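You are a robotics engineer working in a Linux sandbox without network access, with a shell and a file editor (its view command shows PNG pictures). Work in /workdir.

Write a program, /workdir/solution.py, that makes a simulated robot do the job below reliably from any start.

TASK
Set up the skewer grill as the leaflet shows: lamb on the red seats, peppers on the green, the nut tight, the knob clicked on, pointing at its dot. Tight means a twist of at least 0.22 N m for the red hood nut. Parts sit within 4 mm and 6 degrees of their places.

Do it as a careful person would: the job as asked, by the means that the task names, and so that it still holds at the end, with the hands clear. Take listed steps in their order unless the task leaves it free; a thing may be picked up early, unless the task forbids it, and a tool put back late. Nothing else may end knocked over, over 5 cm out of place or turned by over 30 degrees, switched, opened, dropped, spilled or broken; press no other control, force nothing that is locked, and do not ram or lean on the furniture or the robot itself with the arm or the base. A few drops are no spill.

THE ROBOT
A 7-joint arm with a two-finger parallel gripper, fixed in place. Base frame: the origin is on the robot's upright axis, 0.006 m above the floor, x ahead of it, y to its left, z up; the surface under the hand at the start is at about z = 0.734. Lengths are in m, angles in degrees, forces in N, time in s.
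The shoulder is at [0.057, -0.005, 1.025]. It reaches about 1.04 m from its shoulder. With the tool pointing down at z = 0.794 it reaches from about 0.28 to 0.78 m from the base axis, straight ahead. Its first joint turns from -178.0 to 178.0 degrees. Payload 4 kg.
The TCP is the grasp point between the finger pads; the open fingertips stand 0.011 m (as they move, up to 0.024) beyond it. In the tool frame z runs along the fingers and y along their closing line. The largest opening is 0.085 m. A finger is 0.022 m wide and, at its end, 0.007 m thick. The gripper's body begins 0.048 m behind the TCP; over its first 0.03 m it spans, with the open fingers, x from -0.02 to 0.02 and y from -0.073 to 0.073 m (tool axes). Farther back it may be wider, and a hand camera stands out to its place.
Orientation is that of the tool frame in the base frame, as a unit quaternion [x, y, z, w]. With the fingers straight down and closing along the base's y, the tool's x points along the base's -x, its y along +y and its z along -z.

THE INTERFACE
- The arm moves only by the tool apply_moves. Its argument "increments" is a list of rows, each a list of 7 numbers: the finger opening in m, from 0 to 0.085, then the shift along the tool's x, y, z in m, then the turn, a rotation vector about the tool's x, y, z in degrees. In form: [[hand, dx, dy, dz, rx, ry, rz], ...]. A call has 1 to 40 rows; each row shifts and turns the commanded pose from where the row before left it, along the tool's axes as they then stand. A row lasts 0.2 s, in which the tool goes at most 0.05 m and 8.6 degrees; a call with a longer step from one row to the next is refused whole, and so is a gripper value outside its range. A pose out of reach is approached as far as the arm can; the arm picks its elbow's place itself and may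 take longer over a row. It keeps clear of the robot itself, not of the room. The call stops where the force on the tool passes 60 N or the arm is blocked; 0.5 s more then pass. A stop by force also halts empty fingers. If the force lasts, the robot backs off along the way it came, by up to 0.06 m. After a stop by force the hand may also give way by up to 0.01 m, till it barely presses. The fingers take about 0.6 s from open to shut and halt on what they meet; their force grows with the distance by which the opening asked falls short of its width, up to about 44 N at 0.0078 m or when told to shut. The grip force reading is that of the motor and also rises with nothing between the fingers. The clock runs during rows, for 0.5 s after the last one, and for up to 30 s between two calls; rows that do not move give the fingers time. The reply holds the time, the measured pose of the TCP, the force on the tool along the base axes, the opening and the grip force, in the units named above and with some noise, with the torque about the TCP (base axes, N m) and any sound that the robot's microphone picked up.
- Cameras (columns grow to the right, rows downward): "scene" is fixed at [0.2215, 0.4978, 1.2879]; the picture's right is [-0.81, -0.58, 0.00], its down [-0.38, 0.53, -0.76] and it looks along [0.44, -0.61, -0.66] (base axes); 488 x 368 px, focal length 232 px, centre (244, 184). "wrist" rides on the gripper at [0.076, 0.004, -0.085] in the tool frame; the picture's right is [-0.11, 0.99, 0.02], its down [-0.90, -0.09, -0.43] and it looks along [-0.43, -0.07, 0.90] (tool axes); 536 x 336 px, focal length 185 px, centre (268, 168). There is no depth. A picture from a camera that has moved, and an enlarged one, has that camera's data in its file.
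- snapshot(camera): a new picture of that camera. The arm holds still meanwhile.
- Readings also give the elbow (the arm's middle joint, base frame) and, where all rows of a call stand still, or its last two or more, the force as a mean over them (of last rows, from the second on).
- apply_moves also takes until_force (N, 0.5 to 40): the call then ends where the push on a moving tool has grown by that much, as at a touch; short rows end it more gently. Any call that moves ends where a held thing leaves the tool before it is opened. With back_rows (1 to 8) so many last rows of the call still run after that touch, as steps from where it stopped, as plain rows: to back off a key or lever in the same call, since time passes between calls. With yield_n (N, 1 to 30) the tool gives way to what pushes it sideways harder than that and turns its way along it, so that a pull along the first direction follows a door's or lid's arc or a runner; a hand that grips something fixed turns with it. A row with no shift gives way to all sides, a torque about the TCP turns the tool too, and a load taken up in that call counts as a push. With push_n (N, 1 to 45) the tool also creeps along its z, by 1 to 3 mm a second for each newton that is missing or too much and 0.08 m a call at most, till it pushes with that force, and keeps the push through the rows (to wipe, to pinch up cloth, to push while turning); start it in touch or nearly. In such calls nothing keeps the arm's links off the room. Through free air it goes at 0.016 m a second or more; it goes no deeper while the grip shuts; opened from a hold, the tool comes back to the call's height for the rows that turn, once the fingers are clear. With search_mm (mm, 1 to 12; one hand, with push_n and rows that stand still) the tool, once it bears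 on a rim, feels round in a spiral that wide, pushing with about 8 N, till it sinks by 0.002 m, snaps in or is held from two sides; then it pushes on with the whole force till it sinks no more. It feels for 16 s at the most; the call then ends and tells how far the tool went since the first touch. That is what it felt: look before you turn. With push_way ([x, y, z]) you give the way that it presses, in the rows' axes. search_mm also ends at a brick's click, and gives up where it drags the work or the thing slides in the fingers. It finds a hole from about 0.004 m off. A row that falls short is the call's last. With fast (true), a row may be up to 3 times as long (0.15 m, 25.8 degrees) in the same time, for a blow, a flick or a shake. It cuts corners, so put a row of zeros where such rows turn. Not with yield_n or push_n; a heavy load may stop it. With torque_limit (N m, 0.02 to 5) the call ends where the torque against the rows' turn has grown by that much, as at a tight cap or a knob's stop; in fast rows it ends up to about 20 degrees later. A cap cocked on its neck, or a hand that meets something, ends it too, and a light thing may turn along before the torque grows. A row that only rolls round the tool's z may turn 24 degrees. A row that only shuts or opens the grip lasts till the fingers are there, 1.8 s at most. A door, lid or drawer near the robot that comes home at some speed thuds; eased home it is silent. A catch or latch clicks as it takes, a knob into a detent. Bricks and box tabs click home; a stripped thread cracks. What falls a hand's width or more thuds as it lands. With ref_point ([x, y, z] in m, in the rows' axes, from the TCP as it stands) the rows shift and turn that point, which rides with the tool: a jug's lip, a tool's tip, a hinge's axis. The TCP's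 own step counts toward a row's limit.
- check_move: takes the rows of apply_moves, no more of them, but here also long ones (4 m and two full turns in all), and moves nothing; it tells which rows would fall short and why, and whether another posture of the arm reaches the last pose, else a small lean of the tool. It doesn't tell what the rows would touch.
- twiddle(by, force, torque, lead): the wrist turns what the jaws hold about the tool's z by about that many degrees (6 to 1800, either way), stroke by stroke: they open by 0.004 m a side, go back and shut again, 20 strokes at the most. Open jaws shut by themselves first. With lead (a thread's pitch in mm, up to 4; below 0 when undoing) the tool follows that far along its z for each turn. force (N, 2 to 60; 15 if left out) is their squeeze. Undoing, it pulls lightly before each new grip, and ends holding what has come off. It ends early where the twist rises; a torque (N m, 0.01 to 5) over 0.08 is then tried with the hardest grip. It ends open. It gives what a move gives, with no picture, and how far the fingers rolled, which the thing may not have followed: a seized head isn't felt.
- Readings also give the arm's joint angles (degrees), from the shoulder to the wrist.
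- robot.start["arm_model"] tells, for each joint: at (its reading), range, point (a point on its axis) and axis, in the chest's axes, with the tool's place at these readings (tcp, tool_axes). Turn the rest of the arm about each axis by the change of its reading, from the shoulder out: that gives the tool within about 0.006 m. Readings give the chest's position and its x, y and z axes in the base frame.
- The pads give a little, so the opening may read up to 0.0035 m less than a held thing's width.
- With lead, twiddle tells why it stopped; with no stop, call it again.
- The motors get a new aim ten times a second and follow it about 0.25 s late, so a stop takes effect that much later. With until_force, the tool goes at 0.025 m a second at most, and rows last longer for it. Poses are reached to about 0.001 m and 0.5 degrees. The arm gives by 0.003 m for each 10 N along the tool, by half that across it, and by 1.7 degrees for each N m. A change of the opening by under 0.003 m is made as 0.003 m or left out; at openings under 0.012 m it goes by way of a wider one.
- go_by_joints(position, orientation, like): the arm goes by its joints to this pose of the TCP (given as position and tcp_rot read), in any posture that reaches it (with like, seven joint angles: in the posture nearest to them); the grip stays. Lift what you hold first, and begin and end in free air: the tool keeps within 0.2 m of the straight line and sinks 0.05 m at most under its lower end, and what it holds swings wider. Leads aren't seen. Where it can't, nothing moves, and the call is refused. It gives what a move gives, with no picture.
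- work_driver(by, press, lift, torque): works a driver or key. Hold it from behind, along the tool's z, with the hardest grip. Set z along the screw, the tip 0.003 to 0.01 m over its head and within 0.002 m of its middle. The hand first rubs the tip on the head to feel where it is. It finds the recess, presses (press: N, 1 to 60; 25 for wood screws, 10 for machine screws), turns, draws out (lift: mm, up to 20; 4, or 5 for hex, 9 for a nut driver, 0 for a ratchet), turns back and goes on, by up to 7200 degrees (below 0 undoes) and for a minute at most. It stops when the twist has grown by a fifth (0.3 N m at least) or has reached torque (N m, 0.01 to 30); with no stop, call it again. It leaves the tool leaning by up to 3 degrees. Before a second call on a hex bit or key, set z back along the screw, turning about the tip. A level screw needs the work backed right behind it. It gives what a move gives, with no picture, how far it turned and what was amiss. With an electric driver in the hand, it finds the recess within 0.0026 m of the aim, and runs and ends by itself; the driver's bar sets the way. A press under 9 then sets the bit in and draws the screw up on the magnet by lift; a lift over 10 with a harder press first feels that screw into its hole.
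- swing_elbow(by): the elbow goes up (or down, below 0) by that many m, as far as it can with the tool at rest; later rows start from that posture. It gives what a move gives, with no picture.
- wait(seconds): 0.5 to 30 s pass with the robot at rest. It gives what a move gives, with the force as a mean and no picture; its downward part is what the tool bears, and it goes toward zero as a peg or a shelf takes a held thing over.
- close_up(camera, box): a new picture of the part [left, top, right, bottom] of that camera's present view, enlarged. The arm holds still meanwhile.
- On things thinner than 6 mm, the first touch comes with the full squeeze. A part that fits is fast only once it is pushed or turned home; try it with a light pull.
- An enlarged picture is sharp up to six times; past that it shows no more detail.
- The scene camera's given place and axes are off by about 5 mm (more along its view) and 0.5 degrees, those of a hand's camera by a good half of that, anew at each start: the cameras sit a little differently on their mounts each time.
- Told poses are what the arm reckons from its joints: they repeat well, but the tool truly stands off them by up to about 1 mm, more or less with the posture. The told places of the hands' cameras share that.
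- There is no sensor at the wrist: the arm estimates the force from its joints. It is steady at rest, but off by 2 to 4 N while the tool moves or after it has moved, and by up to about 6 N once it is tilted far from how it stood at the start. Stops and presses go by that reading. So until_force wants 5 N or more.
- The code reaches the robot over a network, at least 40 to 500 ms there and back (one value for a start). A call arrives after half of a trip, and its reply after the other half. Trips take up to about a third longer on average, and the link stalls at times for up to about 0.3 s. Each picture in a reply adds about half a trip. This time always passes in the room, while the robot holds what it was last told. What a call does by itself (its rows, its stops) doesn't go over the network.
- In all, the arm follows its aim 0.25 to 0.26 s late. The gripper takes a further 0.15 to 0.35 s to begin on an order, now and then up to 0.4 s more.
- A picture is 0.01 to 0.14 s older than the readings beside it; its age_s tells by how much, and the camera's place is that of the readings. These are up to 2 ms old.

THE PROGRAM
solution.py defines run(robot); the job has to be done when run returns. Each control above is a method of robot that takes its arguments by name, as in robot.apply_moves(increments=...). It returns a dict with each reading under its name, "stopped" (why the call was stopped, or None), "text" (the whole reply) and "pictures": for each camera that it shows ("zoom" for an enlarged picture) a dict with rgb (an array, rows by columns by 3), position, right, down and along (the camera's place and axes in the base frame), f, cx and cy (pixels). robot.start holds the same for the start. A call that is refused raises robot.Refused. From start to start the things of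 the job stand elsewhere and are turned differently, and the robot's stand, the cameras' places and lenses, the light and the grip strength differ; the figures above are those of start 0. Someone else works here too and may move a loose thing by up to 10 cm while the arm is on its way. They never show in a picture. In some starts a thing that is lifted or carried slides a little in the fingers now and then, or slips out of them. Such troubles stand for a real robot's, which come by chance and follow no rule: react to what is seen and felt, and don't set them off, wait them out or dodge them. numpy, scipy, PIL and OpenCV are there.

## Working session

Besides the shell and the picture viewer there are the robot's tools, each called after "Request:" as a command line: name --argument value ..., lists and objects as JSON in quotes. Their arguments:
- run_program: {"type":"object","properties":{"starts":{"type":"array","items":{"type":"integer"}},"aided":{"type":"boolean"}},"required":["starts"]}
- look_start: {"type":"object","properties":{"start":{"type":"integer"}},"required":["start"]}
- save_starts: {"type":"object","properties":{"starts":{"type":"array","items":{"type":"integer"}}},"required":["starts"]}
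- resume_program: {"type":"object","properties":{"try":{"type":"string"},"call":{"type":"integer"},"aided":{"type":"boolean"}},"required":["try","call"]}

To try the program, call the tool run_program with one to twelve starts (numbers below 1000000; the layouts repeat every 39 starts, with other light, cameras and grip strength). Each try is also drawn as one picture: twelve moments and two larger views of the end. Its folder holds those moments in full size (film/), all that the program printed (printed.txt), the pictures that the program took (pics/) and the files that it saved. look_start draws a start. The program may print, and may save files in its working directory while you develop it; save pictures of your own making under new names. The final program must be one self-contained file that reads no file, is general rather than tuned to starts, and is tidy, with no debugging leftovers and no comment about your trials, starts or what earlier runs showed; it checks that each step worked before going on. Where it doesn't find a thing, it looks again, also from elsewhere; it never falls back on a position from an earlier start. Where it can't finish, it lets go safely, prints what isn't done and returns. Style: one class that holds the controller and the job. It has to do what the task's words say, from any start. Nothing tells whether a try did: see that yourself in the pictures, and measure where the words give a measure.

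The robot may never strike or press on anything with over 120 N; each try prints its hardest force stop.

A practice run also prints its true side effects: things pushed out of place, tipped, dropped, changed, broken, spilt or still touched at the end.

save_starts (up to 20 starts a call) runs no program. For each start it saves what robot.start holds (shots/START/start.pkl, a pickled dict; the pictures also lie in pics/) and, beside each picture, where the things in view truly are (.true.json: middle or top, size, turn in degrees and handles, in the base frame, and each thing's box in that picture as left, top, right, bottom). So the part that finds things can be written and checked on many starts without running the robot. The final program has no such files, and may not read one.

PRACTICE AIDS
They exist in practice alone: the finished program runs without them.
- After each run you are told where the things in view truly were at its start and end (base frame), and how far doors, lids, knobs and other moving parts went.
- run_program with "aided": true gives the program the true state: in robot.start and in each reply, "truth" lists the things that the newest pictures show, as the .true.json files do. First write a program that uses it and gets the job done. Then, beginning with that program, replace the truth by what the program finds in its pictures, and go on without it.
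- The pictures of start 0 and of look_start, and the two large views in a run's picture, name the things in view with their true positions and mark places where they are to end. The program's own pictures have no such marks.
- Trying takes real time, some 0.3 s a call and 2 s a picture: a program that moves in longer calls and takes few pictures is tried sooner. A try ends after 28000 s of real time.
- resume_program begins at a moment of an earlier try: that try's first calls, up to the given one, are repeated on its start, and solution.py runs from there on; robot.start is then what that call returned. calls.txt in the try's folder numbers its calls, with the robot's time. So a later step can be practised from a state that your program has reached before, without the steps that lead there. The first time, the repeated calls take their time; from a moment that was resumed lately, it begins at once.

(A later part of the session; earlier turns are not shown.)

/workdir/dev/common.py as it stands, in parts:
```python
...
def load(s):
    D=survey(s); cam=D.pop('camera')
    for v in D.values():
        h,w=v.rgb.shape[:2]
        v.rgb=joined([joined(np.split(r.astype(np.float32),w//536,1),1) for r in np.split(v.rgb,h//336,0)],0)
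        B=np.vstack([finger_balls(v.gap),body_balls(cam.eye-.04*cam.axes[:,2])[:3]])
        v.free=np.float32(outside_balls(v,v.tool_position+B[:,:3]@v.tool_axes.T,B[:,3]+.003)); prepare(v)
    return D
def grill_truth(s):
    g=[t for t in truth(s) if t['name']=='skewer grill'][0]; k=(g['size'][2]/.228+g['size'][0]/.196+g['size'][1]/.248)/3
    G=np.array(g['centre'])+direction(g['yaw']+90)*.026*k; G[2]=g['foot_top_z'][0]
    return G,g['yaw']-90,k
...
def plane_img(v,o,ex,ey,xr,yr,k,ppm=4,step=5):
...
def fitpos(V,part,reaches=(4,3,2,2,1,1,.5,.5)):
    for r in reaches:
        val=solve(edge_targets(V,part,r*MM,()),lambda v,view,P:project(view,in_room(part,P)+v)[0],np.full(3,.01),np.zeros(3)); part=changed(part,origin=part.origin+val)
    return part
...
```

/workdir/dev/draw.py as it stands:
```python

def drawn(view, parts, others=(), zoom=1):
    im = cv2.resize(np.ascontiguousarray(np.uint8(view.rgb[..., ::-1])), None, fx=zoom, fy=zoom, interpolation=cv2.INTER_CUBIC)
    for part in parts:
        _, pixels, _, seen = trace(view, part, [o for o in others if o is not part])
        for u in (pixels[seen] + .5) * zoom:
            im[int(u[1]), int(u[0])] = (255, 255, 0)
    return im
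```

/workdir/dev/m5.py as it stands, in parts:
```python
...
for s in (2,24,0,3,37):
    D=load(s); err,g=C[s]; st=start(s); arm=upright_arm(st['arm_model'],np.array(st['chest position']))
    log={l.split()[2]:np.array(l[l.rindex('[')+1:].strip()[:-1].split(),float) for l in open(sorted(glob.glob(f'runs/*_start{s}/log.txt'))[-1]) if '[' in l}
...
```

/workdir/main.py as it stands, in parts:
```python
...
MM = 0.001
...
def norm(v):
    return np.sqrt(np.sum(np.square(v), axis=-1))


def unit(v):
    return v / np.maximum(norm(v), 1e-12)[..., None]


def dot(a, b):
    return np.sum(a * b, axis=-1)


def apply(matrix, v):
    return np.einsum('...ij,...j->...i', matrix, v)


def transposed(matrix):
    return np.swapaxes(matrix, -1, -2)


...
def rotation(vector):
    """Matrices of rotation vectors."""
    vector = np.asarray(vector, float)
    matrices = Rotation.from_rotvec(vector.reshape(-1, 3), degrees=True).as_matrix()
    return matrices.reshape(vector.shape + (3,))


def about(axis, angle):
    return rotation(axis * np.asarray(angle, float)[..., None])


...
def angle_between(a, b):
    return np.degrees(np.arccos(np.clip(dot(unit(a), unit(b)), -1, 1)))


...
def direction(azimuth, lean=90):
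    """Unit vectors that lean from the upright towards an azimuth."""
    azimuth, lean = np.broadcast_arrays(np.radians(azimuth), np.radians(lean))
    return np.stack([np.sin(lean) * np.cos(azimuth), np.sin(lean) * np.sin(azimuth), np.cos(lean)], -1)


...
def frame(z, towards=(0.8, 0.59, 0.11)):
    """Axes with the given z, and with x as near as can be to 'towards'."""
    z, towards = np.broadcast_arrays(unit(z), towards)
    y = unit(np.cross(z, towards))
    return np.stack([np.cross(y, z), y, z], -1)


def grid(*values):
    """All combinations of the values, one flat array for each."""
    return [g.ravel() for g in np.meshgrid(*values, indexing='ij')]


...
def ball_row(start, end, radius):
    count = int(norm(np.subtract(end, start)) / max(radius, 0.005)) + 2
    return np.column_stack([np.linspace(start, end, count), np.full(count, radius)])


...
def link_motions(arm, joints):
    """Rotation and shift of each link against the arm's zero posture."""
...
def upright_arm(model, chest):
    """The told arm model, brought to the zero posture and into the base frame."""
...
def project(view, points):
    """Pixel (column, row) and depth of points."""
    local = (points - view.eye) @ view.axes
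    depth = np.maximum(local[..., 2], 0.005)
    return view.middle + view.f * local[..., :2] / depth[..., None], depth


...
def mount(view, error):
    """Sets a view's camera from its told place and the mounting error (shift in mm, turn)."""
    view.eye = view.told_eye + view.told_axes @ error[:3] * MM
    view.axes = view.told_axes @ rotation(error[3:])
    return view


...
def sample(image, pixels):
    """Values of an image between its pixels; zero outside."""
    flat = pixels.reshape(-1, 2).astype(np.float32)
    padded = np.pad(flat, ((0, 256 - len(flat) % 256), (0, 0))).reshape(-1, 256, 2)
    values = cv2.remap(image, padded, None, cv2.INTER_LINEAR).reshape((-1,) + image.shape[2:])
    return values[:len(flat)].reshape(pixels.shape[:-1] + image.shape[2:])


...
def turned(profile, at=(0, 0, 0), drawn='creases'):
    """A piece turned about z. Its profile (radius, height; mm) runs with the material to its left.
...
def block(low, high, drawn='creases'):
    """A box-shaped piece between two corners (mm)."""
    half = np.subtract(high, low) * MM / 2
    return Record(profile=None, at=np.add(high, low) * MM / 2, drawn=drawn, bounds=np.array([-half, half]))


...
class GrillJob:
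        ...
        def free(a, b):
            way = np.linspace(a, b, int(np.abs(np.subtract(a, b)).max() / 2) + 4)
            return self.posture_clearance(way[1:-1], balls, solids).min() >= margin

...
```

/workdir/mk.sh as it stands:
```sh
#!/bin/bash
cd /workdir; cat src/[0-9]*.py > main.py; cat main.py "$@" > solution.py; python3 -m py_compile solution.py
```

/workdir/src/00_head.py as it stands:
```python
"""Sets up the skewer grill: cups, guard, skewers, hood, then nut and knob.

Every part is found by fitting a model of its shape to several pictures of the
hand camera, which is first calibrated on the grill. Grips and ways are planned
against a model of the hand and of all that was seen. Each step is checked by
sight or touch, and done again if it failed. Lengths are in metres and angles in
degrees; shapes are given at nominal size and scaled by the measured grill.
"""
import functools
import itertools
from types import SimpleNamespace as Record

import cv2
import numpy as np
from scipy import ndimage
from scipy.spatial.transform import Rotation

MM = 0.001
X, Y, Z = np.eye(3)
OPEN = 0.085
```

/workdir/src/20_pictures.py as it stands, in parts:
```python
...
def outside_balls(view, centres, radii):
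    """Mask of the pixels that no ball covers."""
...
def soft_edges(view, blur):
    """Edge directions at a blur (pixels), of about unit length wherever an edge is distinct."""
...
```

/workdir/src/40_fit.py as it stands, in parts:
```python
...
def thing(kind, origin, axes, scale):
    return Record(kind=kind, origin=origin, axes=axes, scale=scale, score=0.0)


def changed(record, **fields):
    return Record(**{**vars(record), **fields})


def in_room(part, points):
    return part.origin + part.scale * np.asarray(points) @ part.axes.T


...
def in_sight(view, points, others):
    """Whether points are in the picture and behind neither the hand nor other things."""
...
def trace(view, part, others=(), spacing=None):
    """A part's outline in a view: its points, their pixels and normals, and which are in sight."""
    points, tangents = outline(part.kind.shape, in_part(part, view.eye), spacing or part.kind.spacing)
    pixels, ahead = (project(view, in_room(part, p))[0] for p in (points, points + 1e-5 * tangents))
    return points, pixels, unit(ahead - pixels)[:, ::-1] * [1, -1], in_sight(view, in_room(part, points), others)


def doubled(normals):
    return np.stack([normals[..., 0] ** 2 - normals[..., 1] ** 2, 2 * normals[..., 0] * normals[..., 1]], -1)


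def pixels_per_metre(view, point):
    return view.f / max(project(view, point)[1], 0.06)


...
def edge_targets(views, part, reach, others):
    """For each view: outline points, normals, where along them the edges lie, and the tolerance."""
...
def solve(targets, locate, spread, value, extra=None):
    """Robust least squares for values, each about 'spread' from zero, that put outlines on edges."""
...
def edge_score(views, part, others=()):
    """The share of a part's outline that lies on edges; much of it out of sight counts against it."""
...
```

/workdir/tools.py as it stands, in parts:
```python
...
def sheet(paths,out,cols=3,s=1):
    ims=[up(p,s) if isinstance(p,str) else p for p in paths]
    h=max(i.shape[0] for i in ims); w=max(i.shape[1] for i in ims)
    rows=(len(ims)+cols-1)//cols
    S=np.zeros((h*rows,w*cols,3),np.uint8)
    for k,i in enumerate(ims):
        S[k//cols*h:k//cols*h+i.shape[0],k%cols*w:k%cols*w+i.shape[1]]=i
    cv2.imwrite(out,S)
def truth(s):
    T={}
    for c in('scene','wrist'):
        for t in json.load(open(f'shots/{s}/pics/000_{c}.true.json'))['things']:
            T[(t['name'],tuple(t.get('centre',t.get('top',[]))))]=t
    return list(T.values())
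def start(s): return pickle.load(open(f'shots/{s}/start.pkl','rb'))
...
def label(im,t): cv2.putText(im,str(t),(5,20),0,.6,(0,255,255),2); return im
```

View /workdir/v/a.png

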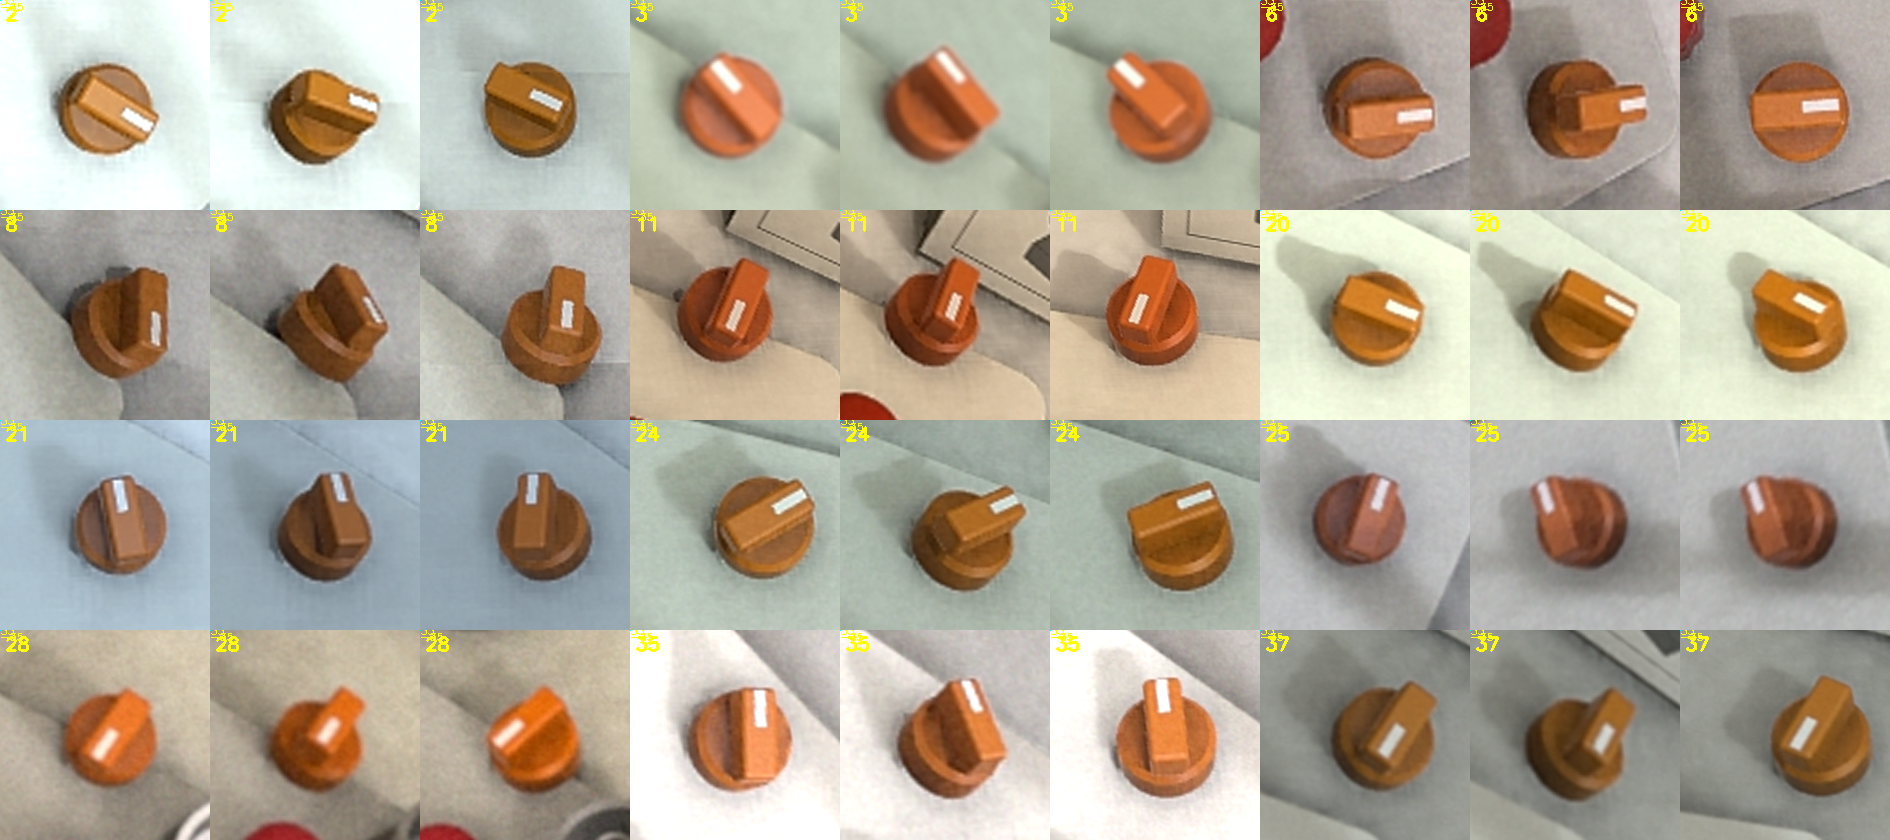

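```bash
cd /workdir && cat > dev/v4.py <<'E'
from common import *
C=pickle.load(open('dev/cal.pkl','rb'))
ims=[]
for s in (0,2,3,6,11,20,21,24,28,35,37,38):
    D=load(s); G,yaw,k=grill_truth(s)
    for v in D.values(): mount(v,C[s][0])
    v=D['R0']; rgb=cv2.GaussianBlur(v.rgb,(0,0),.8)+3
    x,y=grid(np.arange(-.2,.2,.01),np.arange(-.5,.5,.01)); o=D['over']; smp=sample(o.rgb,project(o,G+np.column_stack([x,y,0*x]))[0])+3
    w=np.median(smp/smp.mean(1,keepdims=True),0); rgb=rgb/w
    c=np.mean([t['centre'] for t in truth(s) if t['name'] in('lamb skewer','pepper skewer')],0); u=project(v,c)[0].astype(int)
    crop=rgb[max(u[1]-130,0):u[1]+130,max(u[0]-170,0):u[0]+170]
    ch=crop/crop.sum(2,keepdims=True); a=(ch[...,0]-(ch[...,1]+ch[...,2])/2); b=(ch[...,1]-ch[...,2])*.866
    H=np.histogram2d(-b.ravel(),a.ravel(),(130,150),((-.65,.3),(-.35,.85)))[0]
    Hi=cv2.applyColorMap(np.uint8(np.clip(np.log1p(H)*50,0,255)),cv2.COLORMAP_INFERNO); Hi=cv2.resize(Hi,(300,260),interpolation=0)
    for h in range(-20,61,20): cv2.line(Hi,(87,178),(int(87+200*np.cos(np.radians(h))),int(178-219*np.sin(np.radians(h)))),(90,90,90))
    im=np.zeros((260,640,3),np.uint8); q=np.uint8(np.clip(crop/np.percentile(crop,95)*230,0,255))[...,::-1]; im[:q.shape[0],:q.shape[1]]=q; im[:,340:]=Hi
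    ims.append(label(im,s))
sheet(ims,'v/a.png',3)
E
python3 dev/v4.py
```

```text
(no output)
```

View /workdir/v/a.png

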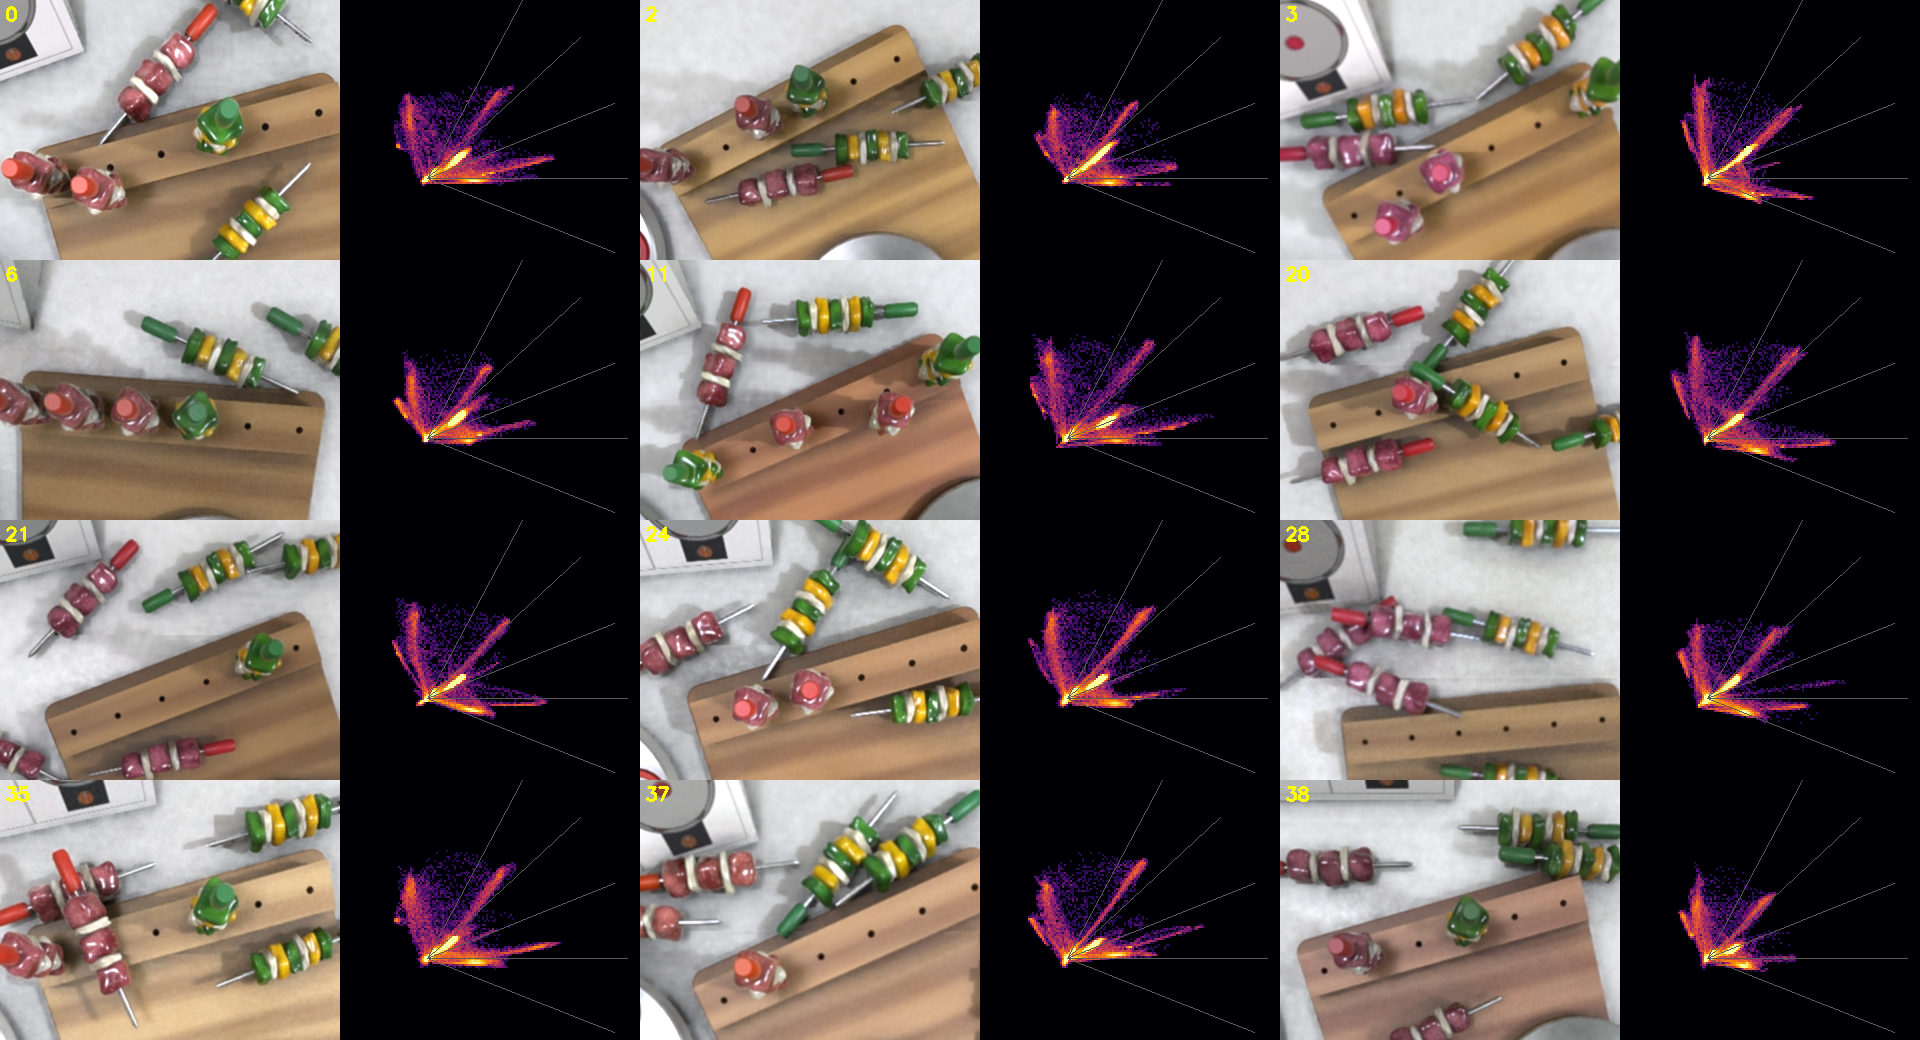

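```bash
cd /workdir && cat > dev/v5.py <<'E'
from common import *
C=pickle.load(open('dev/cal.pkl','rb'))
ims=[]
for s in (0,2,3,6,11,20,21,24,28,35,37,38):
    D=load(s); G,yaw,k=grill_truth(s)
    for v in D.values(): mount(v,C[s][0])
    x,y=grid(np.arange(-.2,.2,.01),np.arange(-.5,.5,.01)); o=D['over']; smp=sample(o.rgb,project(o,G+np.column_stack([x,y,0*x]))[0])+3
    w=np.median(smp/smp.mean(1,keepdims=True),0)
    x,y=np.meshgrid(np.arange(-.35,.35,.001),np.arange(-.6,0,.001)); P=G+np.dstack([x,y,0*x+.009]); M=1
    for key in('R0','R1','R2'):
        v=D[key]; u=project(v,P)[0]; c=(sample(v.rgb,u)+3)/w; ch=c/c.sum(2,keepdims=True); a=(ch[...,0]-(ch[...,1]+ch[...,2])/2); b=(ch[...,1]-ch[...,2])*.866
        h=np.degrees(np.arctan2(b,a)); M=M*(((np.hypot(a,b)>.09)&(h>8)&(h<42))|((sample(v.free,u)<.5)&(key!='R0')))
    M=cv2.morphologyEx(np.uint8(M),cv2.MORPH_OPEN,np.ones((15,15))); c=max(cv2.findContours(M,0,1)[0],key=cv2.contourArea); r=cv2.minAreaRect(c)
    print(s,round(k,3),np.array(r[1]),np.array(r[1])/k,round(r[2]))
    if s in(0,2,20,37): ims.append(label(np.uint8(np.clip(D['leaf'].rgb[:480,200:1072,::-1],0,255)).copy(),s))
sheet(ims,'v/a.png',2)
E
python3 dev/v5.py
```

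```text
0 1.036 [289.45  315.223] [279.474 304.358] 74
2 0.951 [282.249 264.764] [296.859 278.469] 3
3 1.037 [308.643 289.296] [297.585 278.931] 11
6 1.031 [328.659 287.722] [318.718 279.019] 7
11 0.952 [272.64  264.178] [286.241 277.357] 11
20 0.948 [208.486 308.172] [219.927 325.084] 42
21 0.948 [301.781 263.762] [318.343 278.237] 21
24 1.03 [176.536 314.766] [171.42  305.644] 1
28 0.948 [261.053 288.624] [275.379 304.464] 86
35 1.045 [273.004 220.767] [261.32  211.319] 3
37 1.064 [177.026 303.583] [166.402 285.364] 3
38 0.985 [246.836 149.333] [250.56  151.586] 25
```

View /workdir/v/a.png

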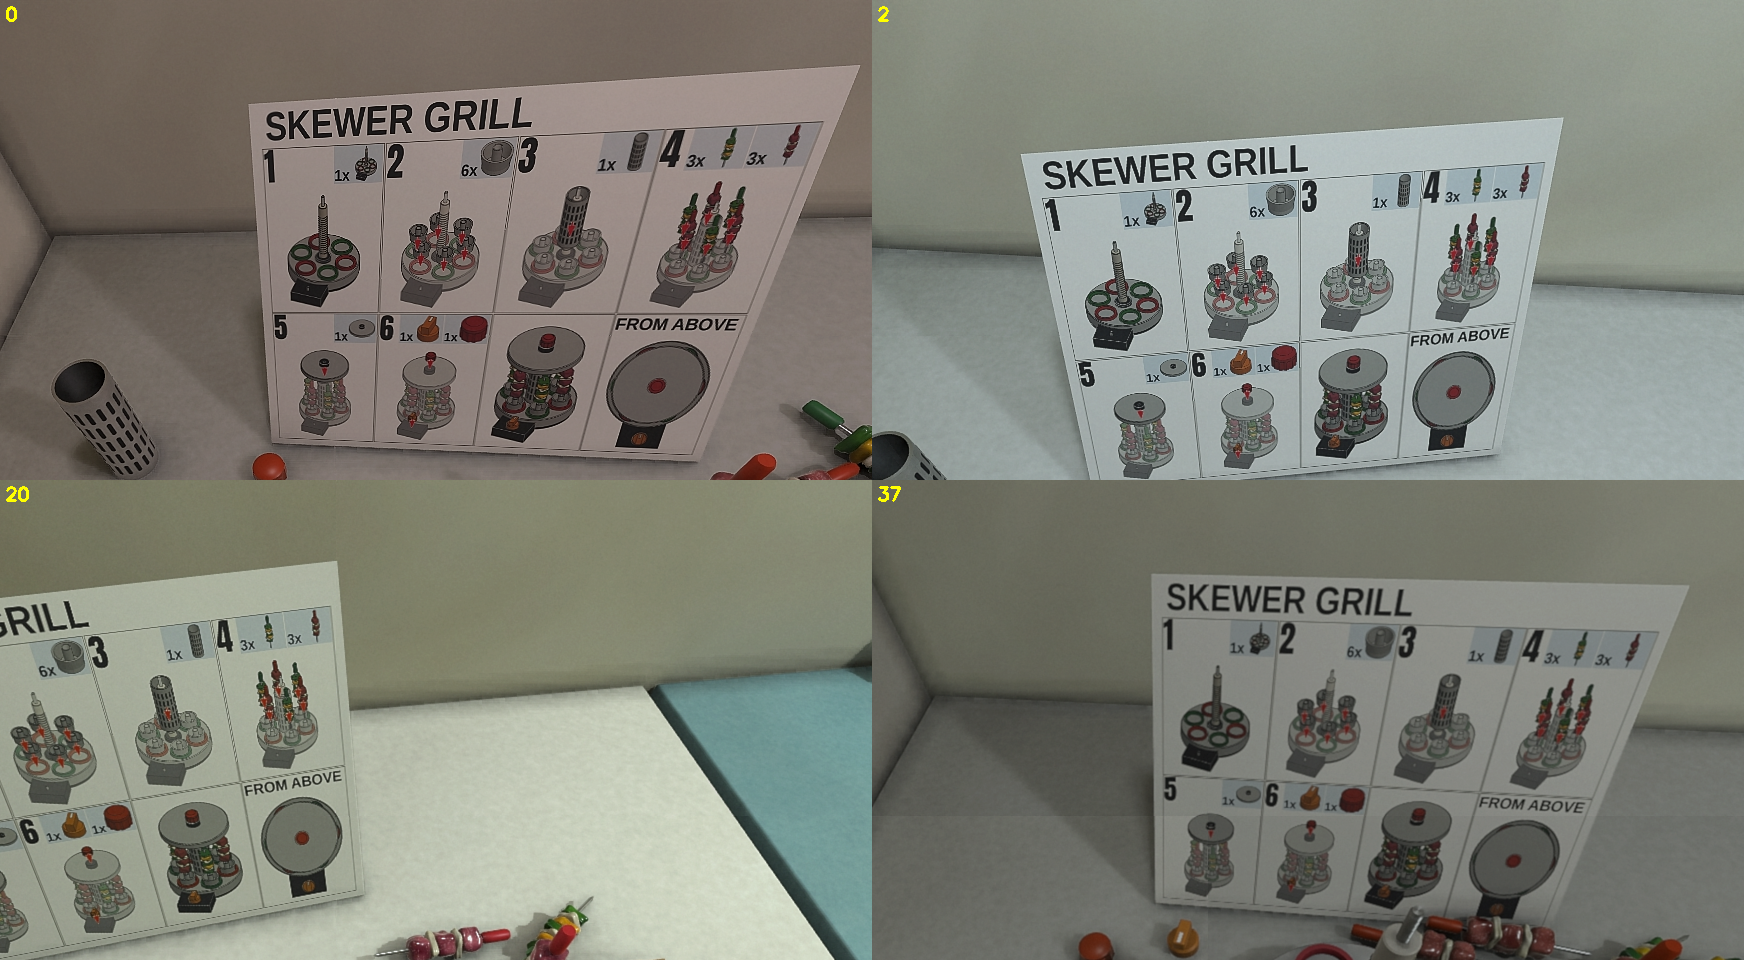

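```bash
cd /workdir && cat > dev/m6.py <<'E'
from common import *
from scipy.optimize import least_squares
C=pickle.load(open('dev/cal.pkl','rb'))
N=(np.nan,np.nan)
U={0:(np.array([(248,103),(860,64),(699,461),(272,442),(262,149),(823,122),(697,455),(278,438),(272,312),(748,314)])),
2:np.array([(1020,154),(1564,117),(1502,453),N,(1042,198),(1544,162),(1495,449),N,(1075,360),(1516,322)])-(872,0),
37:np.array([(1151,573),(1689,585),N,(1156,903),(1162,618),(1658,631),N,(1163,899),(1162,777),(1594,791)])-(872,480)}
for s,u in U.items():
    D=load(s); G,yaw,k=grill_truth(s); v=mount(D['leaf'],C[s][0]); u=u+(200,0)
    def f(p):
        x,y,yaw,lean,w,h,gw,g0,g1=p; gm=(g0+g1)/2
        L=np.array([(0,w,h),(0,-w,h),(0,-w,0),(0,w,0),(0,gw,g1),(0,-gw,g1),(0,-gw,g0),(0,gw,g0),(0,gw,gm),(0,-gw,gm)])*MM
        return np.nan_to_num(project(v,np.array([x,y,G[2]])+L@(about(Z,yaw)@about(Y,lean)).T)[0]-u).ravel()
    r=least_squares(f,[.8,.1,0,15,200,300,190,5,270]); print(s,k,r.x,np.abs(r.fun).max(),G)
E
python3 dev/m6.py
cat > dev/v6.py <<'E'
from common import *
C=pickle.load(open('dev/cal.pkl','rb')); D=load(0); G,yaw,k=grill_truth(0)
a=np.array([556,-399.5,0])*MM;b=np.array([593.8,-264.7,0])*MM; ey=unit(b-a); ex=np.cross(ey,Z); o=a+ey*112.5*k*MM+G[2]*Z
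sheet([plane_img(mount(D[key],C[0][0]),o+z*k*MM*Z,ex,ey,(-280,60),(-160,160),k,1.8,10) for key,z in(('R0',8),('R2',8),('R0',38))],'v/a.png',3)
E
python3 dev/v6.py
```

```text
0 1.0356974425310588 [  0.759  -0.047 -12.45   30.746 212.834 303.889 204.863   6.687 271.77 ] 2.937064319029105 [0.547 0.022 0.734]
2 0.9507822936758178 [  0.742   0.02    3.5    30.863 214.787 303.409 204.926   6.464 272.258] 0.654442352997421 [0.534 0.047 0.749]
37 1.0638433641707954 [  0.798  -0.054  -7.111  30.817 215.102 303.423 205.782   7.076 272.004] 3.8282561441757252 [ 0.635 -0.016  0.74 ]
```

View /workdir/v/a.png

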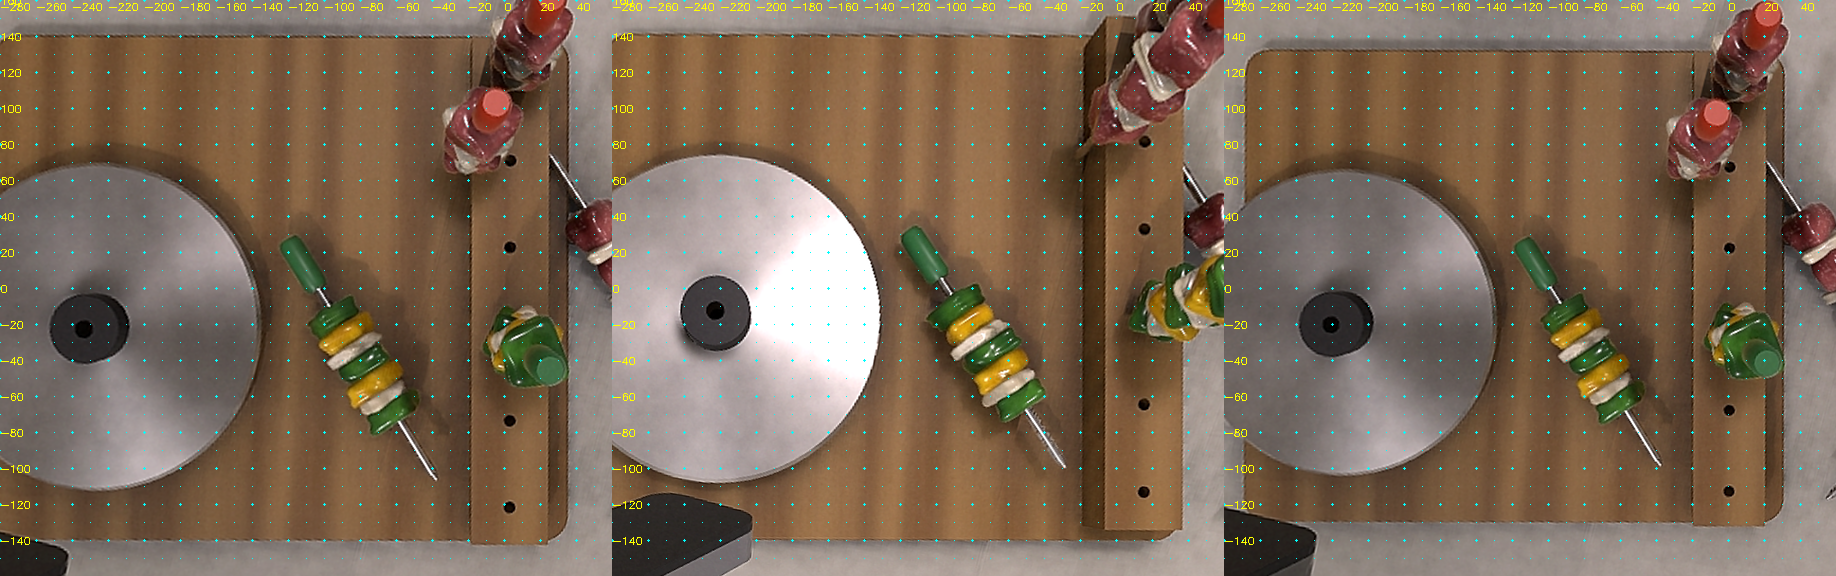

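```bash
cd /workdir
cat >> src/20_pictures.py <<'E'


def ramp(value, zero, one):
    return np.clip((value - zero) / (one - zero), 0, 1)


def hue_and_chroma(rgb):
    red, green, blue = np.moveaxis(rgb / rgb.sum(-1, keepdims=True), -1, 0)
    a, b = red - (green + blue) / 2, (green - blue) * 0.866
    return np.degrees(np.arctan2(b, a)), np.hypot(a, b)


def palette_of(view, table_points):
    """The colour cast, taken from the grey table, and the colour of the wooden board."""
    pixels = project(view, table_points)[0]
    rgb = sample(cv2.blur(view.rgb, (3, 3)), pixels)[sample(view.free, pixels) > 0.9] + 3
    rgb = rgb[rgb.max(1) <= max(250, np.percentile(rgb.max(1), 50))]
    white = np.median(rgb / rgb.mean(1, keepdims=True), 0)
    hue, chroma = hue_and_chroma(rgb / white)
    wooden = (chroma > 0.1) & (hue > 0) & (hue < 55)
    return Record(white=white, wood_hue=np.median(np.append(hue[wooden], 28)),
                  wood_chroma=np.median(np.append(chroma[wooden], 0.18)))


def classify(view, palette):
    """How well each pixel fits each of the colours GREEN to DARK, from 0 to 1."""
    rgb = (cv2.GaussianBlur(view.rgb, (0, 0), 0.8) + 3) / palette.white
    hue, chroma = hue_and_chroma(rgb)
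    light = rgb.mean(-1) / np.percentile(rgb.mean(-1), 70)
    tinted, from_wood = ramp(chroma, 0.05, 0.12), hue - palette.wood_hue
    vivid = ramp(chroma - palette.wood_chroma, 0.03, 0.11) * ramp(np.abs(hue - 15), 55, 45)
    green = tinted * ramp(np.abs(hue - 120), 55, 40)
    red = np.maximum(tinted * ramp(from_wood, -6, -13) * ramp(hue, -55, -40), vivid * ramp(hue, 32, 24))
    view.colours = cv2.GaussianBlur(np.float32(np.dstack([
        green, red, np.maximum(green, red), vivid * ramp(hue, 25, 33), vivid,
        tinted * (1 - vivid) * ramp(np.abs(from_wood), 13, 7),
        ramp(chroma, 0.2, 0.06) * ramp(light, 0.2, 0.4), ramp(light, 0.6, 0.4)])), (0, 0), 0.8)
    return view

E
sed -i 's/^OPEN = 0.085/OPEN = 0.085\nGREEN, RED, RED_OR_GREEN, YELLOW, VIVID, WOOD, PALE, DARK = range(8)/' src/00_head.py
cat > src/35_parts.py <<'E'

# ---------------------------------------------------------------- the things of the job

def band(colour, radius, heights, count=6, lean=90, at=(0, 0, 0)):
    """Spots of a colour round the z axis, as rows of point, normal and colour."""
    azimuth, height = grid(np.arange(count) * 360 / count, heights)
    azimuth = azimuth + 37 * height
    points = (radius * direction(azimuth) + np.outer(height, Z) + at) * MM
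    return np.column_stack([points, direction(azimuth, lean), np.full(len(points), colour)])


def patch(colour, xs, ys, height):
    """Spots of a colour on a level face."""
    return np.column_stack(grid(np.multiply(xs, MM), np.multiply(ys, MM), height * MM, 0, 0, 1, colour))


def rod(radius, low, high, **options):
    return turned([(0, low), (radius, low), (radius, high), (0, high)], **options)


def tube(inner, outer, low, high):
    return turned([(outer - 1, low), (outer, low), (outer, high), (inner, high), (inner, low), (outer - 1, low)])


def skewer(name, seat_colour, food, handle_colour):
    return Record(
        name=name, seat_colour=seat_colour, count=3, spacing=1.2 * MM, middle=70 * MM * Z,
        shape=[turned([(0, 0), (2.5, 5), (2.5, 119)], drawn='contour'), rod(18, 30, 111, drawn=None),
               turned([(0, 118), (5.5, 118), (6.5, 120), (6.5, 148), (5.5, 150), (0, 150)], drawn='contour')],
        paint=np.vstack(food + [band(handle_colour, 5, [121, 126, 131, 137, 143, 148]),
                                band(handle_colour, 3, [149], 3, 0)]),
        hull=[(3, 0, 31), (18, 31, 110), (6.5, 110, 150)])


SEATS = 64 * direction(np.arange(30, 360, 60))
GRILL = Record(
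    name='grill', spacing=3 * MM, middle=45 * MM * Z,
    shape=[turned([(22, 40), (29, 40), (29, 46.2), (28.2, 47), (23, 47), (20.8, 44.8), (20.8, 40), (22, 40)],
                  seat, 'contour') for seat in SEATS]
    + [turned([(0, 41), (22, 41), (22, 50), (14, 50), (14, 199), (4.5, 199), (4.5, 228), (0, 228)], drawn=None)],
    paint=np.vstack([band(RED_OR_GREEN, 25, [46], 8, 0, seat) for seat in SEATS]
                    + [band(PALE, 8, [42], 3, 0, seat) for seat in SEATS]
                    + [patch(DARK, [110, 128, 144], [-38, -12, 12, 38], 30)]),
    hull=[(98, 0, 40), (93, 40, 47), (14, 47, 199), (4, 199, 228)], blocks=[((88, -44, 0), (150, 44, 30))])
BOARD = Record(
    name='board', spacing=4 * MM, middle=np.array([-127, 0, 8]) * MM,
    shape=[block((-287, -140, 7.9), (33, 140, 8), 'contour'), block((-20, -132, 8.5), (20, 132, 38))]
    + [rod(2.8, 38.3, 38.4, at=(0, y, 0), drawn='contour') for y in np.arange(-112.5, 113, 45)],
    paint=patch(WOOD, [-280, -265, -200, -130, -60, 0, 27], [-134, -120, -45, 45, 120, 134], 8),
    hull=[], blocks=[((-287, -140, 0), (33, 140, 8)), ((-20, -132, 0), (20, 132, 38))])
LEAFLET = Record(
    name='leaflet', spacing=12 * MM, middle=150 * MM * Z, lean=30.8,
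    shape=[block((-0.1, y, 7), (0, y + 0.1, 272), 'contour') for y in np.arange(-205, 206, 102.5)]
    + [block((-0.1, -205, z), (0, 205, z + 0.1), 'contour') for z in (7, 139.5, 272)]
    + [block((1, -214, 0), (1.1, 214, 303.5), 'contour')],
    hull=[], blocks=[((0, -215, 0), (20, 215, 305))])
CUP = Record(
    name='cup', count=6, spacing=2 * MM, middle=15 * MM * Z,
    shape=[turned([(0, 0), (19, 0), (20, 8), (23, 11), (23, 26), (19.7, 26), (19.7, 9), (16.7, 6), (7.1, 6),
                   (7.1, 31), (5.9, 31), (3.2, 27), (3.2, 6), (0, 6)])],
    hull=[(23, 0, 31)], rests=[(0, 15), (90, 23), (180, 15)])
GUARD = Record(
    name='guard', count=1, spacing=3 * MM, middle=65 * MM * Z, shape=[tube(23, 26, 0, 130)],
    hull=[(26, 0, 130)], rests=[(0, 65), (90, 26)])
HOOD = Record(
    name='hood', count=1, spacing=3 * MM, middle=15 * MM * Z,
    shape=[turned([(85, 0), (88, 0), (88, 13), (86, 15), (18, 15), (18, 30), (4.6, 30), (4.6, 11), (85, 11), (85, 0)])],
    hull=[(88, 0, 15), (18, 15, 30)], rests=[(0, 15), (170, 15)])
LAMB = skewer('lamb skewer', RED, [band(RED, 12, [35, 42, 49, 64, 70, 76, 90, 98, 106]), band(PALE, 13, [56.5, 82.5], 8)], VIVID)
PEPPER = skewer('pepper skewer', GREEN, [band(GREEN, 13, [35, 40, 65, 71, 97, 105]), band(YELLOW, 13, [55.5, 86.5], 10),
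                                         band(PALE, 13, [46, 77.5])], GREEN)
NUT = Record(
    name='nut', count=1, spacing=1.5 * MM, middle=11 * MM * Z,
    shape=[turned([(0, 0), (16.3, 0), (16.3, 18), (13, 20.5), (7, 21.7), (0, 22)], drawn='contour')],
    paint=np.vstack([band(VIVID, 15, [1, 9, 17.5], 14), band(VIVID, 8, [21], 8, 0), band(VIVID, 10, [0], 8, 180)]),
    hull=[(17, 0, 22)])
KNOB = Record(
    name='knob', count=1, spacing=1.5 * MM, middle=11 * MM * Z,
    shape=[turned([(0, 0), (16, 0), (16, 11), (14, 13), (0, 13)], drawn='contour'),
           block((-14.5, -5.5, 10), (14.5, 5.5, 26), 'contour'), block((2.2, -1.6, 26.3), (13.2, 1.6, 26.4), 'contour')],
    paint=np.vstack([band(VIVID, 15, [1, 11], 14), patch(VIVID, [-12, -8, -4], [-4, 0, 4], 25),
                     patch(PALE, np.arange(4, 12, 0.5), 0, 26), band(VIVID, 10, [0], 8, 180)]),
    hull=[(16, 0, 26)])

E
cat >> src/40_fit.py <<'E'

def middle_of(part):
    return in_room(part, part.kind.middle)


def placed(kind, middle, axes, scale):
    return thing(kind, middle - scale * axes @ kind.middle, axes, scale)


def refine(views, part, reaches=(4, 3, 2, 1.5, 1, 1), others=(), spread=(5, 5, 5, 8, 8, 8), axes=np.eye(3)):
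    """A part moved onto the edges, by shifts (mm) and turns of about 'spread' along the axes."""
    def posed(value):
        return placed(part.kind, middle_of(part) + axes @ value[:3] * MM, rotation(axes @ value[3:]) @ part.axes,
                      part.scale)

    value = np.zeros(6)
    for reach in reaches:
        value = solve(edge_targets(views, posed(value), reach * MM, others),
                      lambda trial, view, points: project(view, in_room(posed(trial), points))[0],
                      np.maximum(spread, 1e-3) / 3, value)
    return changed(posed(value), score=edge_score(views, posed(value), others))


def shifted_scores(views, part, shifts, blur, others=(), most=80):
    """How well a part's outline lies on the blurred edges at each of several shifts."""
    total = count = np.zeros(len(shifts))
    for view in views:
        points, _, normals, _ = trace(view, part)
        keep = np.flatnonzero(in_sight(view, in_room(part, points), others)) if others else np.arange(len(points))
        if len(keep):
            keep = keep[np.linspace(0, len(keep) - 1, most).astype(int)]
            pixels = project(view, in_room(part, points[keep]) + shifts[:, None])[0]
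            field = sample(soft_edges(view, blur * pixels_per_metre(view, part.origin)), pixels)
            total = total + dot(field, doubled(normals[keep])).mean(1)
            count = count + sample(view.free, pixels).mean(1)
    return total / (count + 0.4)


def paint_scores(views, kind, scale, middles, axes):
    """For each pose, the share of a kind's coloured spots that the pictures bear out."""
    points = middles[:, None] + scale * (kind.paint[:, :3] - kind.middle) @ transposed(axes)
    total, count = np.zeros((2, len(middles)))
    for view in views:
        seen = np.flatnonzero(within(view, middles, -20))
        column, row = np.clip(np.rint(project(view, points[seen])[0]).astype(int).T, 0,
                              np.reshape(view.free.shape[::-1], (2, 1, 1)) - 1)
        facing = kind.paint[:, 3:6] @ apply(transposed(axes[seen]), unit(view.eye - middles[seen])).T
        weights = ramp(facing, -0.3, 0) * view.free[row, column]
        total[seen] += np.sum(weights * view.colours[row, column, kind.paint[:, 6:].astype(int)], 0)
        count[seen] += weights.sum(0)
    return total / (count + 0.15 * len(kind.paint))


def within(view, points, border=0):
    pixels = project(view, points)[0]
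    return np.all((pixels > border) & (pixels < np.array(view.free.shape[::-1]) - border), -1)


def distinct(scores, places, apart, count):
    """Indices of the best-scored places that lie apart from each other."""
    left, chosen = np.argsort(-scores), []
    while len(left) and len(chosen) < count:
        chosen.append(left[0])
        left = left[norm(places[left] - places[left[0]]) > apart]
    return np.array(chosen, int)


def by_colour(views, kind, scale, middles, freedom=(1, 1, 1, 1, 1, 1), tries=12000):
    """The poses, starting from likely middles, that best bear out a kind's colours."""
    random, freedom = np.random.default_rng(0), np.array(freedom)
    middles = random.choice(middles, tries)
    axes = frame(random.normal(size=(tries, 3)) if freedom[3] else Z) @ about(Z, random.uniform(0, 360, tries))
    scores = paint_scores(views, kind, scale, middles, axes)
    size = norm(kind.paint[:, :3] - kind.middle).mean()
    for count, step in ((60, 4), (40, 3), (25, 2.5), (15, 2), (10, 1.5), (6, 1), (6, 0.7), (4, 0.5), (4, 0.3)):
        pointers = np.hstack([axes[..., 2], axes[..., 0] * (kind in (GRILL, BOARD, KNOB))])
        best = distinct(scores, np.hstack([middles, size * pointers]), 0.4 * size, count)
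        steps = random.normal(size=(len(best), 1500 // count, 6)) * freedom * step * MM
        steps[:, 0] = 0
        middles = (middles[best, None] + steps[..., :3]).reshape(-1, 3)
        axes = (rotation(np.degrees(steps[..., 3:] / size)) @ axes[best, None]).reshape(-1, 3, 3)
        scores = paint_scores(views, kind, scale, middles, axes)
    best = scores.reshape(len(best), -1).argmax(1) + np.arange(len(best)) * steps.shape[1]
    return [changed(placed(kind, middles[i], axes[i], scale), score=scores[i]) for i in best[np.argsort(-scores[best])]]


def coloured_points(views, points, colours):
    """Those points that have one of the colours in nearly all pictures that show them."""
    total = count = 0
    for view in views:
        pixels = project(view, points)[0]
        total = total + sample(cv2.blur(view.colours[..., colours].max(-1), (7, 7)) * view.free, pixels)
        count = count + sample(view.free, pixels)
    return points[total > 0.5 * count + 0.4]


def covered(view, part):
    """A view in which the pixels of a part tell nothing of colours any more."""
    balls = hull_balls(part)
    return changed(view, colours=np.where(outside_balls(view, balls[:, :3], balls[:, 3] + MM)[..., None], view.colours, 0.25))


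def hull_balls(part):
    """Balls that fill a part."""
    rows = []
    for radius, low, high in np.array(part.kind.hull) * MM:
        size = min(radius, (high - low) / 2)
        ring = direction(np.linspace(0, 360, int(6.3 * (radius - size) / size * 1.5) + 1, endpoint=False))
        rows += [ball_row(out + (low + size / 2) * Z, out + (high - size / 2) * Z, size) for out in ring * (radius - size)]
    balls = np.vstack(rows)
    return np.column_stack([in_room(part, balls[:, :3]), balls[:, 3] * part.scale])


def by_edges(views, kind, scale, spots, poses, step, count):
    """The likeliest poses of a kind, searched over square cells whose middles are 'spots'."""
    shifts = np.column_stack(grid(*[(np.arange(20) - 9.5) * step] * 2, 0))
    found = []
    for spot, (axes, height) in itertools.product(spots, poses):
        part = placed(kind, spot + height * Z, axes, scale)
        scores = shifted_scores([view for view in views if within(view, middle_of(part), -30)], part, shifts, 0.6 * step)
        found += [changed(part, origin=part.origin + shifts[i], score=scores[i]) for i in distinct(scores, shifts, 0.03, 3)]
    return [found[i] for i in distinct(np.array([part.score for part in found]),
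                                       np.array([middle_of(part) for part in found]), 0.02, count)]

E
./mk.sh dev/survey.py
cat > dev/mkcal.py <<'E'
from common import *
C=pickle.load(open('dev/cal.pkl','rb')); out={}
for s in C:
    D=load(s); err,g=C[s]; g.kind=GRILL; st=start(s); arm=upright_arm(st['arm_model'],np.array(st['chest position']))
    log={l.split()[2]:np.array(l[l.rindex('[')+1:].strip()[:-1].split(),float) for l in open(sorted(glob.glob(f'runs/00[78]_start{s}/log.txt'))[-1]) if '[' in l and l[0].isdigit() and 'refused' not in l}
    T=[]
    for key,v in D.items():
        mount(v,err); v.joints=log[key]
        M=link_motions(arm,v.joints); v.ax=np.array([r@a for (r,t),a in zip(M,arm.axis)]); v.pt=np.array([r@a+t for (r,t),a in zip(M,arm.point)])
        if trace(v,g)[3].mean()<.3: continue
        p=fitpos([v],g,(6,4,3,2,1,1,.6)); T+=edge_targets([v],p,1*MM,())
    def part(v): return thing(None,g.origin+v[6:9]*MM,about(Z,v[9])@g.axes,g.scale+v[10])
    def mv(view,v):
        w=mount(changed(view),v[:6]); d=view.ax*v[11:18,None]
        w.axes=rotation(d.sum(0))@w.axes; w.eye=w.eye+np.radians(np.cross(d,w.eye-view.pt).sum(0)); return w
    def locate(v,view,P): return project(mv(view,v),in_room(part(v),P))[0]
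    val=np.r_[err,np.zeros(12)]; spread=np.array([3,3,3,.3,.3,.3, 10,10,10,5, .05]+[.1]*7)
    for i in range(4): val=solve(T,locate,spread,val)
    out[s]=({k:(mv(v,val).eye,mv(v,val).axes) for k,v in D.items()},part(val))
    print(s,(part(val).origin-grill_truth(s)[0])*1e3,round(part(val).scale/grill_truth(s)[2],4),val[11:])
pickle.dump(out,open('dev/cal2.pkl','wb'))
E
python3 dev/mkcal.py
cat >> dev/common.py <<'E'
def ready(s):
    E,g=pickle.load(open('/workdir/dev/cal2.pkl','rb'))[s]; D=load(s); g.kind=GRILL
    for k,v in D.items():
        v.eye,v.axes=E[k]; v.free[[0,-1]]=0; v.free[:,[0,-1]]=0; v.rgb=np.float32(v.rgb)
    pal=palette_of(D['over'],g.origin+np.column_stack(grid(np.arange(-.15,.15,.008),np.arange(-.4,.4,.008),0)))
    for v in D.values(): classify(v,pal)
    return D,g
def crop(v,parts,p,size=.1,px=200,others=()):
    z=px/(size*pixels_per_metre(v,p)); u=project(v,p)[0]; M=np.array([[z,0,px/2-z*u[0]],[0,z,px/2-z*u[1]]])
    im=cv2.warpAffine(np.float32(v.rgb),M,(px,px),flags=cv2.INTER_CUBIC); im=np.uint8(np.clip(im*min(2.5,235/(np.percentile(im,98)+1)),0,255))[...,::-1].copy()
    for part in parts:
        _,u,_,seen=trace(v,part,[o for o in others if o is not part])
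        for x,y in np.rint(u[seen]*z+M[:,2]).astype(int):
            if 0<=x<px and 0<=y<px: im[y,x]=(255,255,0)
    return im
TN={'cup':'drip cup','guard':'heater guard','hood':'grill hood','nut':'red hood nut'}
def off(s,p):
    T=[t for t in truth(s) if t['name']==TN.get(p.kind.name,p.kind.name)]
    if not T: return ''
    c=in_room(p,Z*p.kind.hull[-1][2]/2*MM); t=min(T,key=lambda t:norm(t['centre']-c))
    return '%s tilt %.0f/%s'%(((c-t['centre'])*1e3).round(0),angle_between(p.axes[:,2],Z),t.get('tilt'))
E
```

```text
0 [-0.141  1.013 -0.555] 1.0011 [-0.001  0.034 -0.084 -0.026 -0.006  0.009  0.015]
2 [ 0.207 -1.32  -0.042] 0.9976 [ 0.001 -0.034  0.116 -0.018  0.118 -0.094  0.008]
3 [-0.029  0.118 -1.052] 0.9942 [-0.002  0.158 -0.096 -0.165  0.016  0.071 -0.028]
6 [ 0.043 -0.395  0.664] 0.9996 [ 0.    -0.002  0.075 -0.026 -0.037  0.017  0.036]
11 [-0.356 -0.383 -1.708] 0.9977 [-0.003  0.18   0.009 -0.049  0.044  0.009 -0.004]
20 [ 1.261 -0.754 -1.75 ] 1.0007 [ 0.001  0.134  0.066 -0.101 -0.02  -0.004 -0.019]
21 [-0.611 -0.469  0.04 ] 0.9983 [ 0.001  0.175 -0.001 -0.019  0.01  -0.024  0.015]
24 [-0.134 -0.441 -1.919] 0.9977 [-0.008  0.385  0.029 -0.186  0.079  0.129 -0.005]
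25 [-1.145  0.022 -0.362] 0.9958 [-0.001  0.136 -0.099  0.015  0.015 -0.001  0.004]
28 [ 0.346 -0.051 -0.454] 0.9931 [-0.001  0.026 -0.06  -0.042 -0.013 -0.018 -0.012]
35 [-0.202  1.105  0.128] 0.9996 [-0.001  0.009  0.014  0.016  0.019 -0.058  0.005]
37 [ 0.687 -0.835 -1.117] 0.9948 [-0.003  0.125 -0.042 -0.066 -0.026 -0.02   0.01 ]
38 [ 0.246 -0.764  0.571] 0.9993 [-0.     0.079  0.007 -0.063  0.003  0.025  0.03 ]
```

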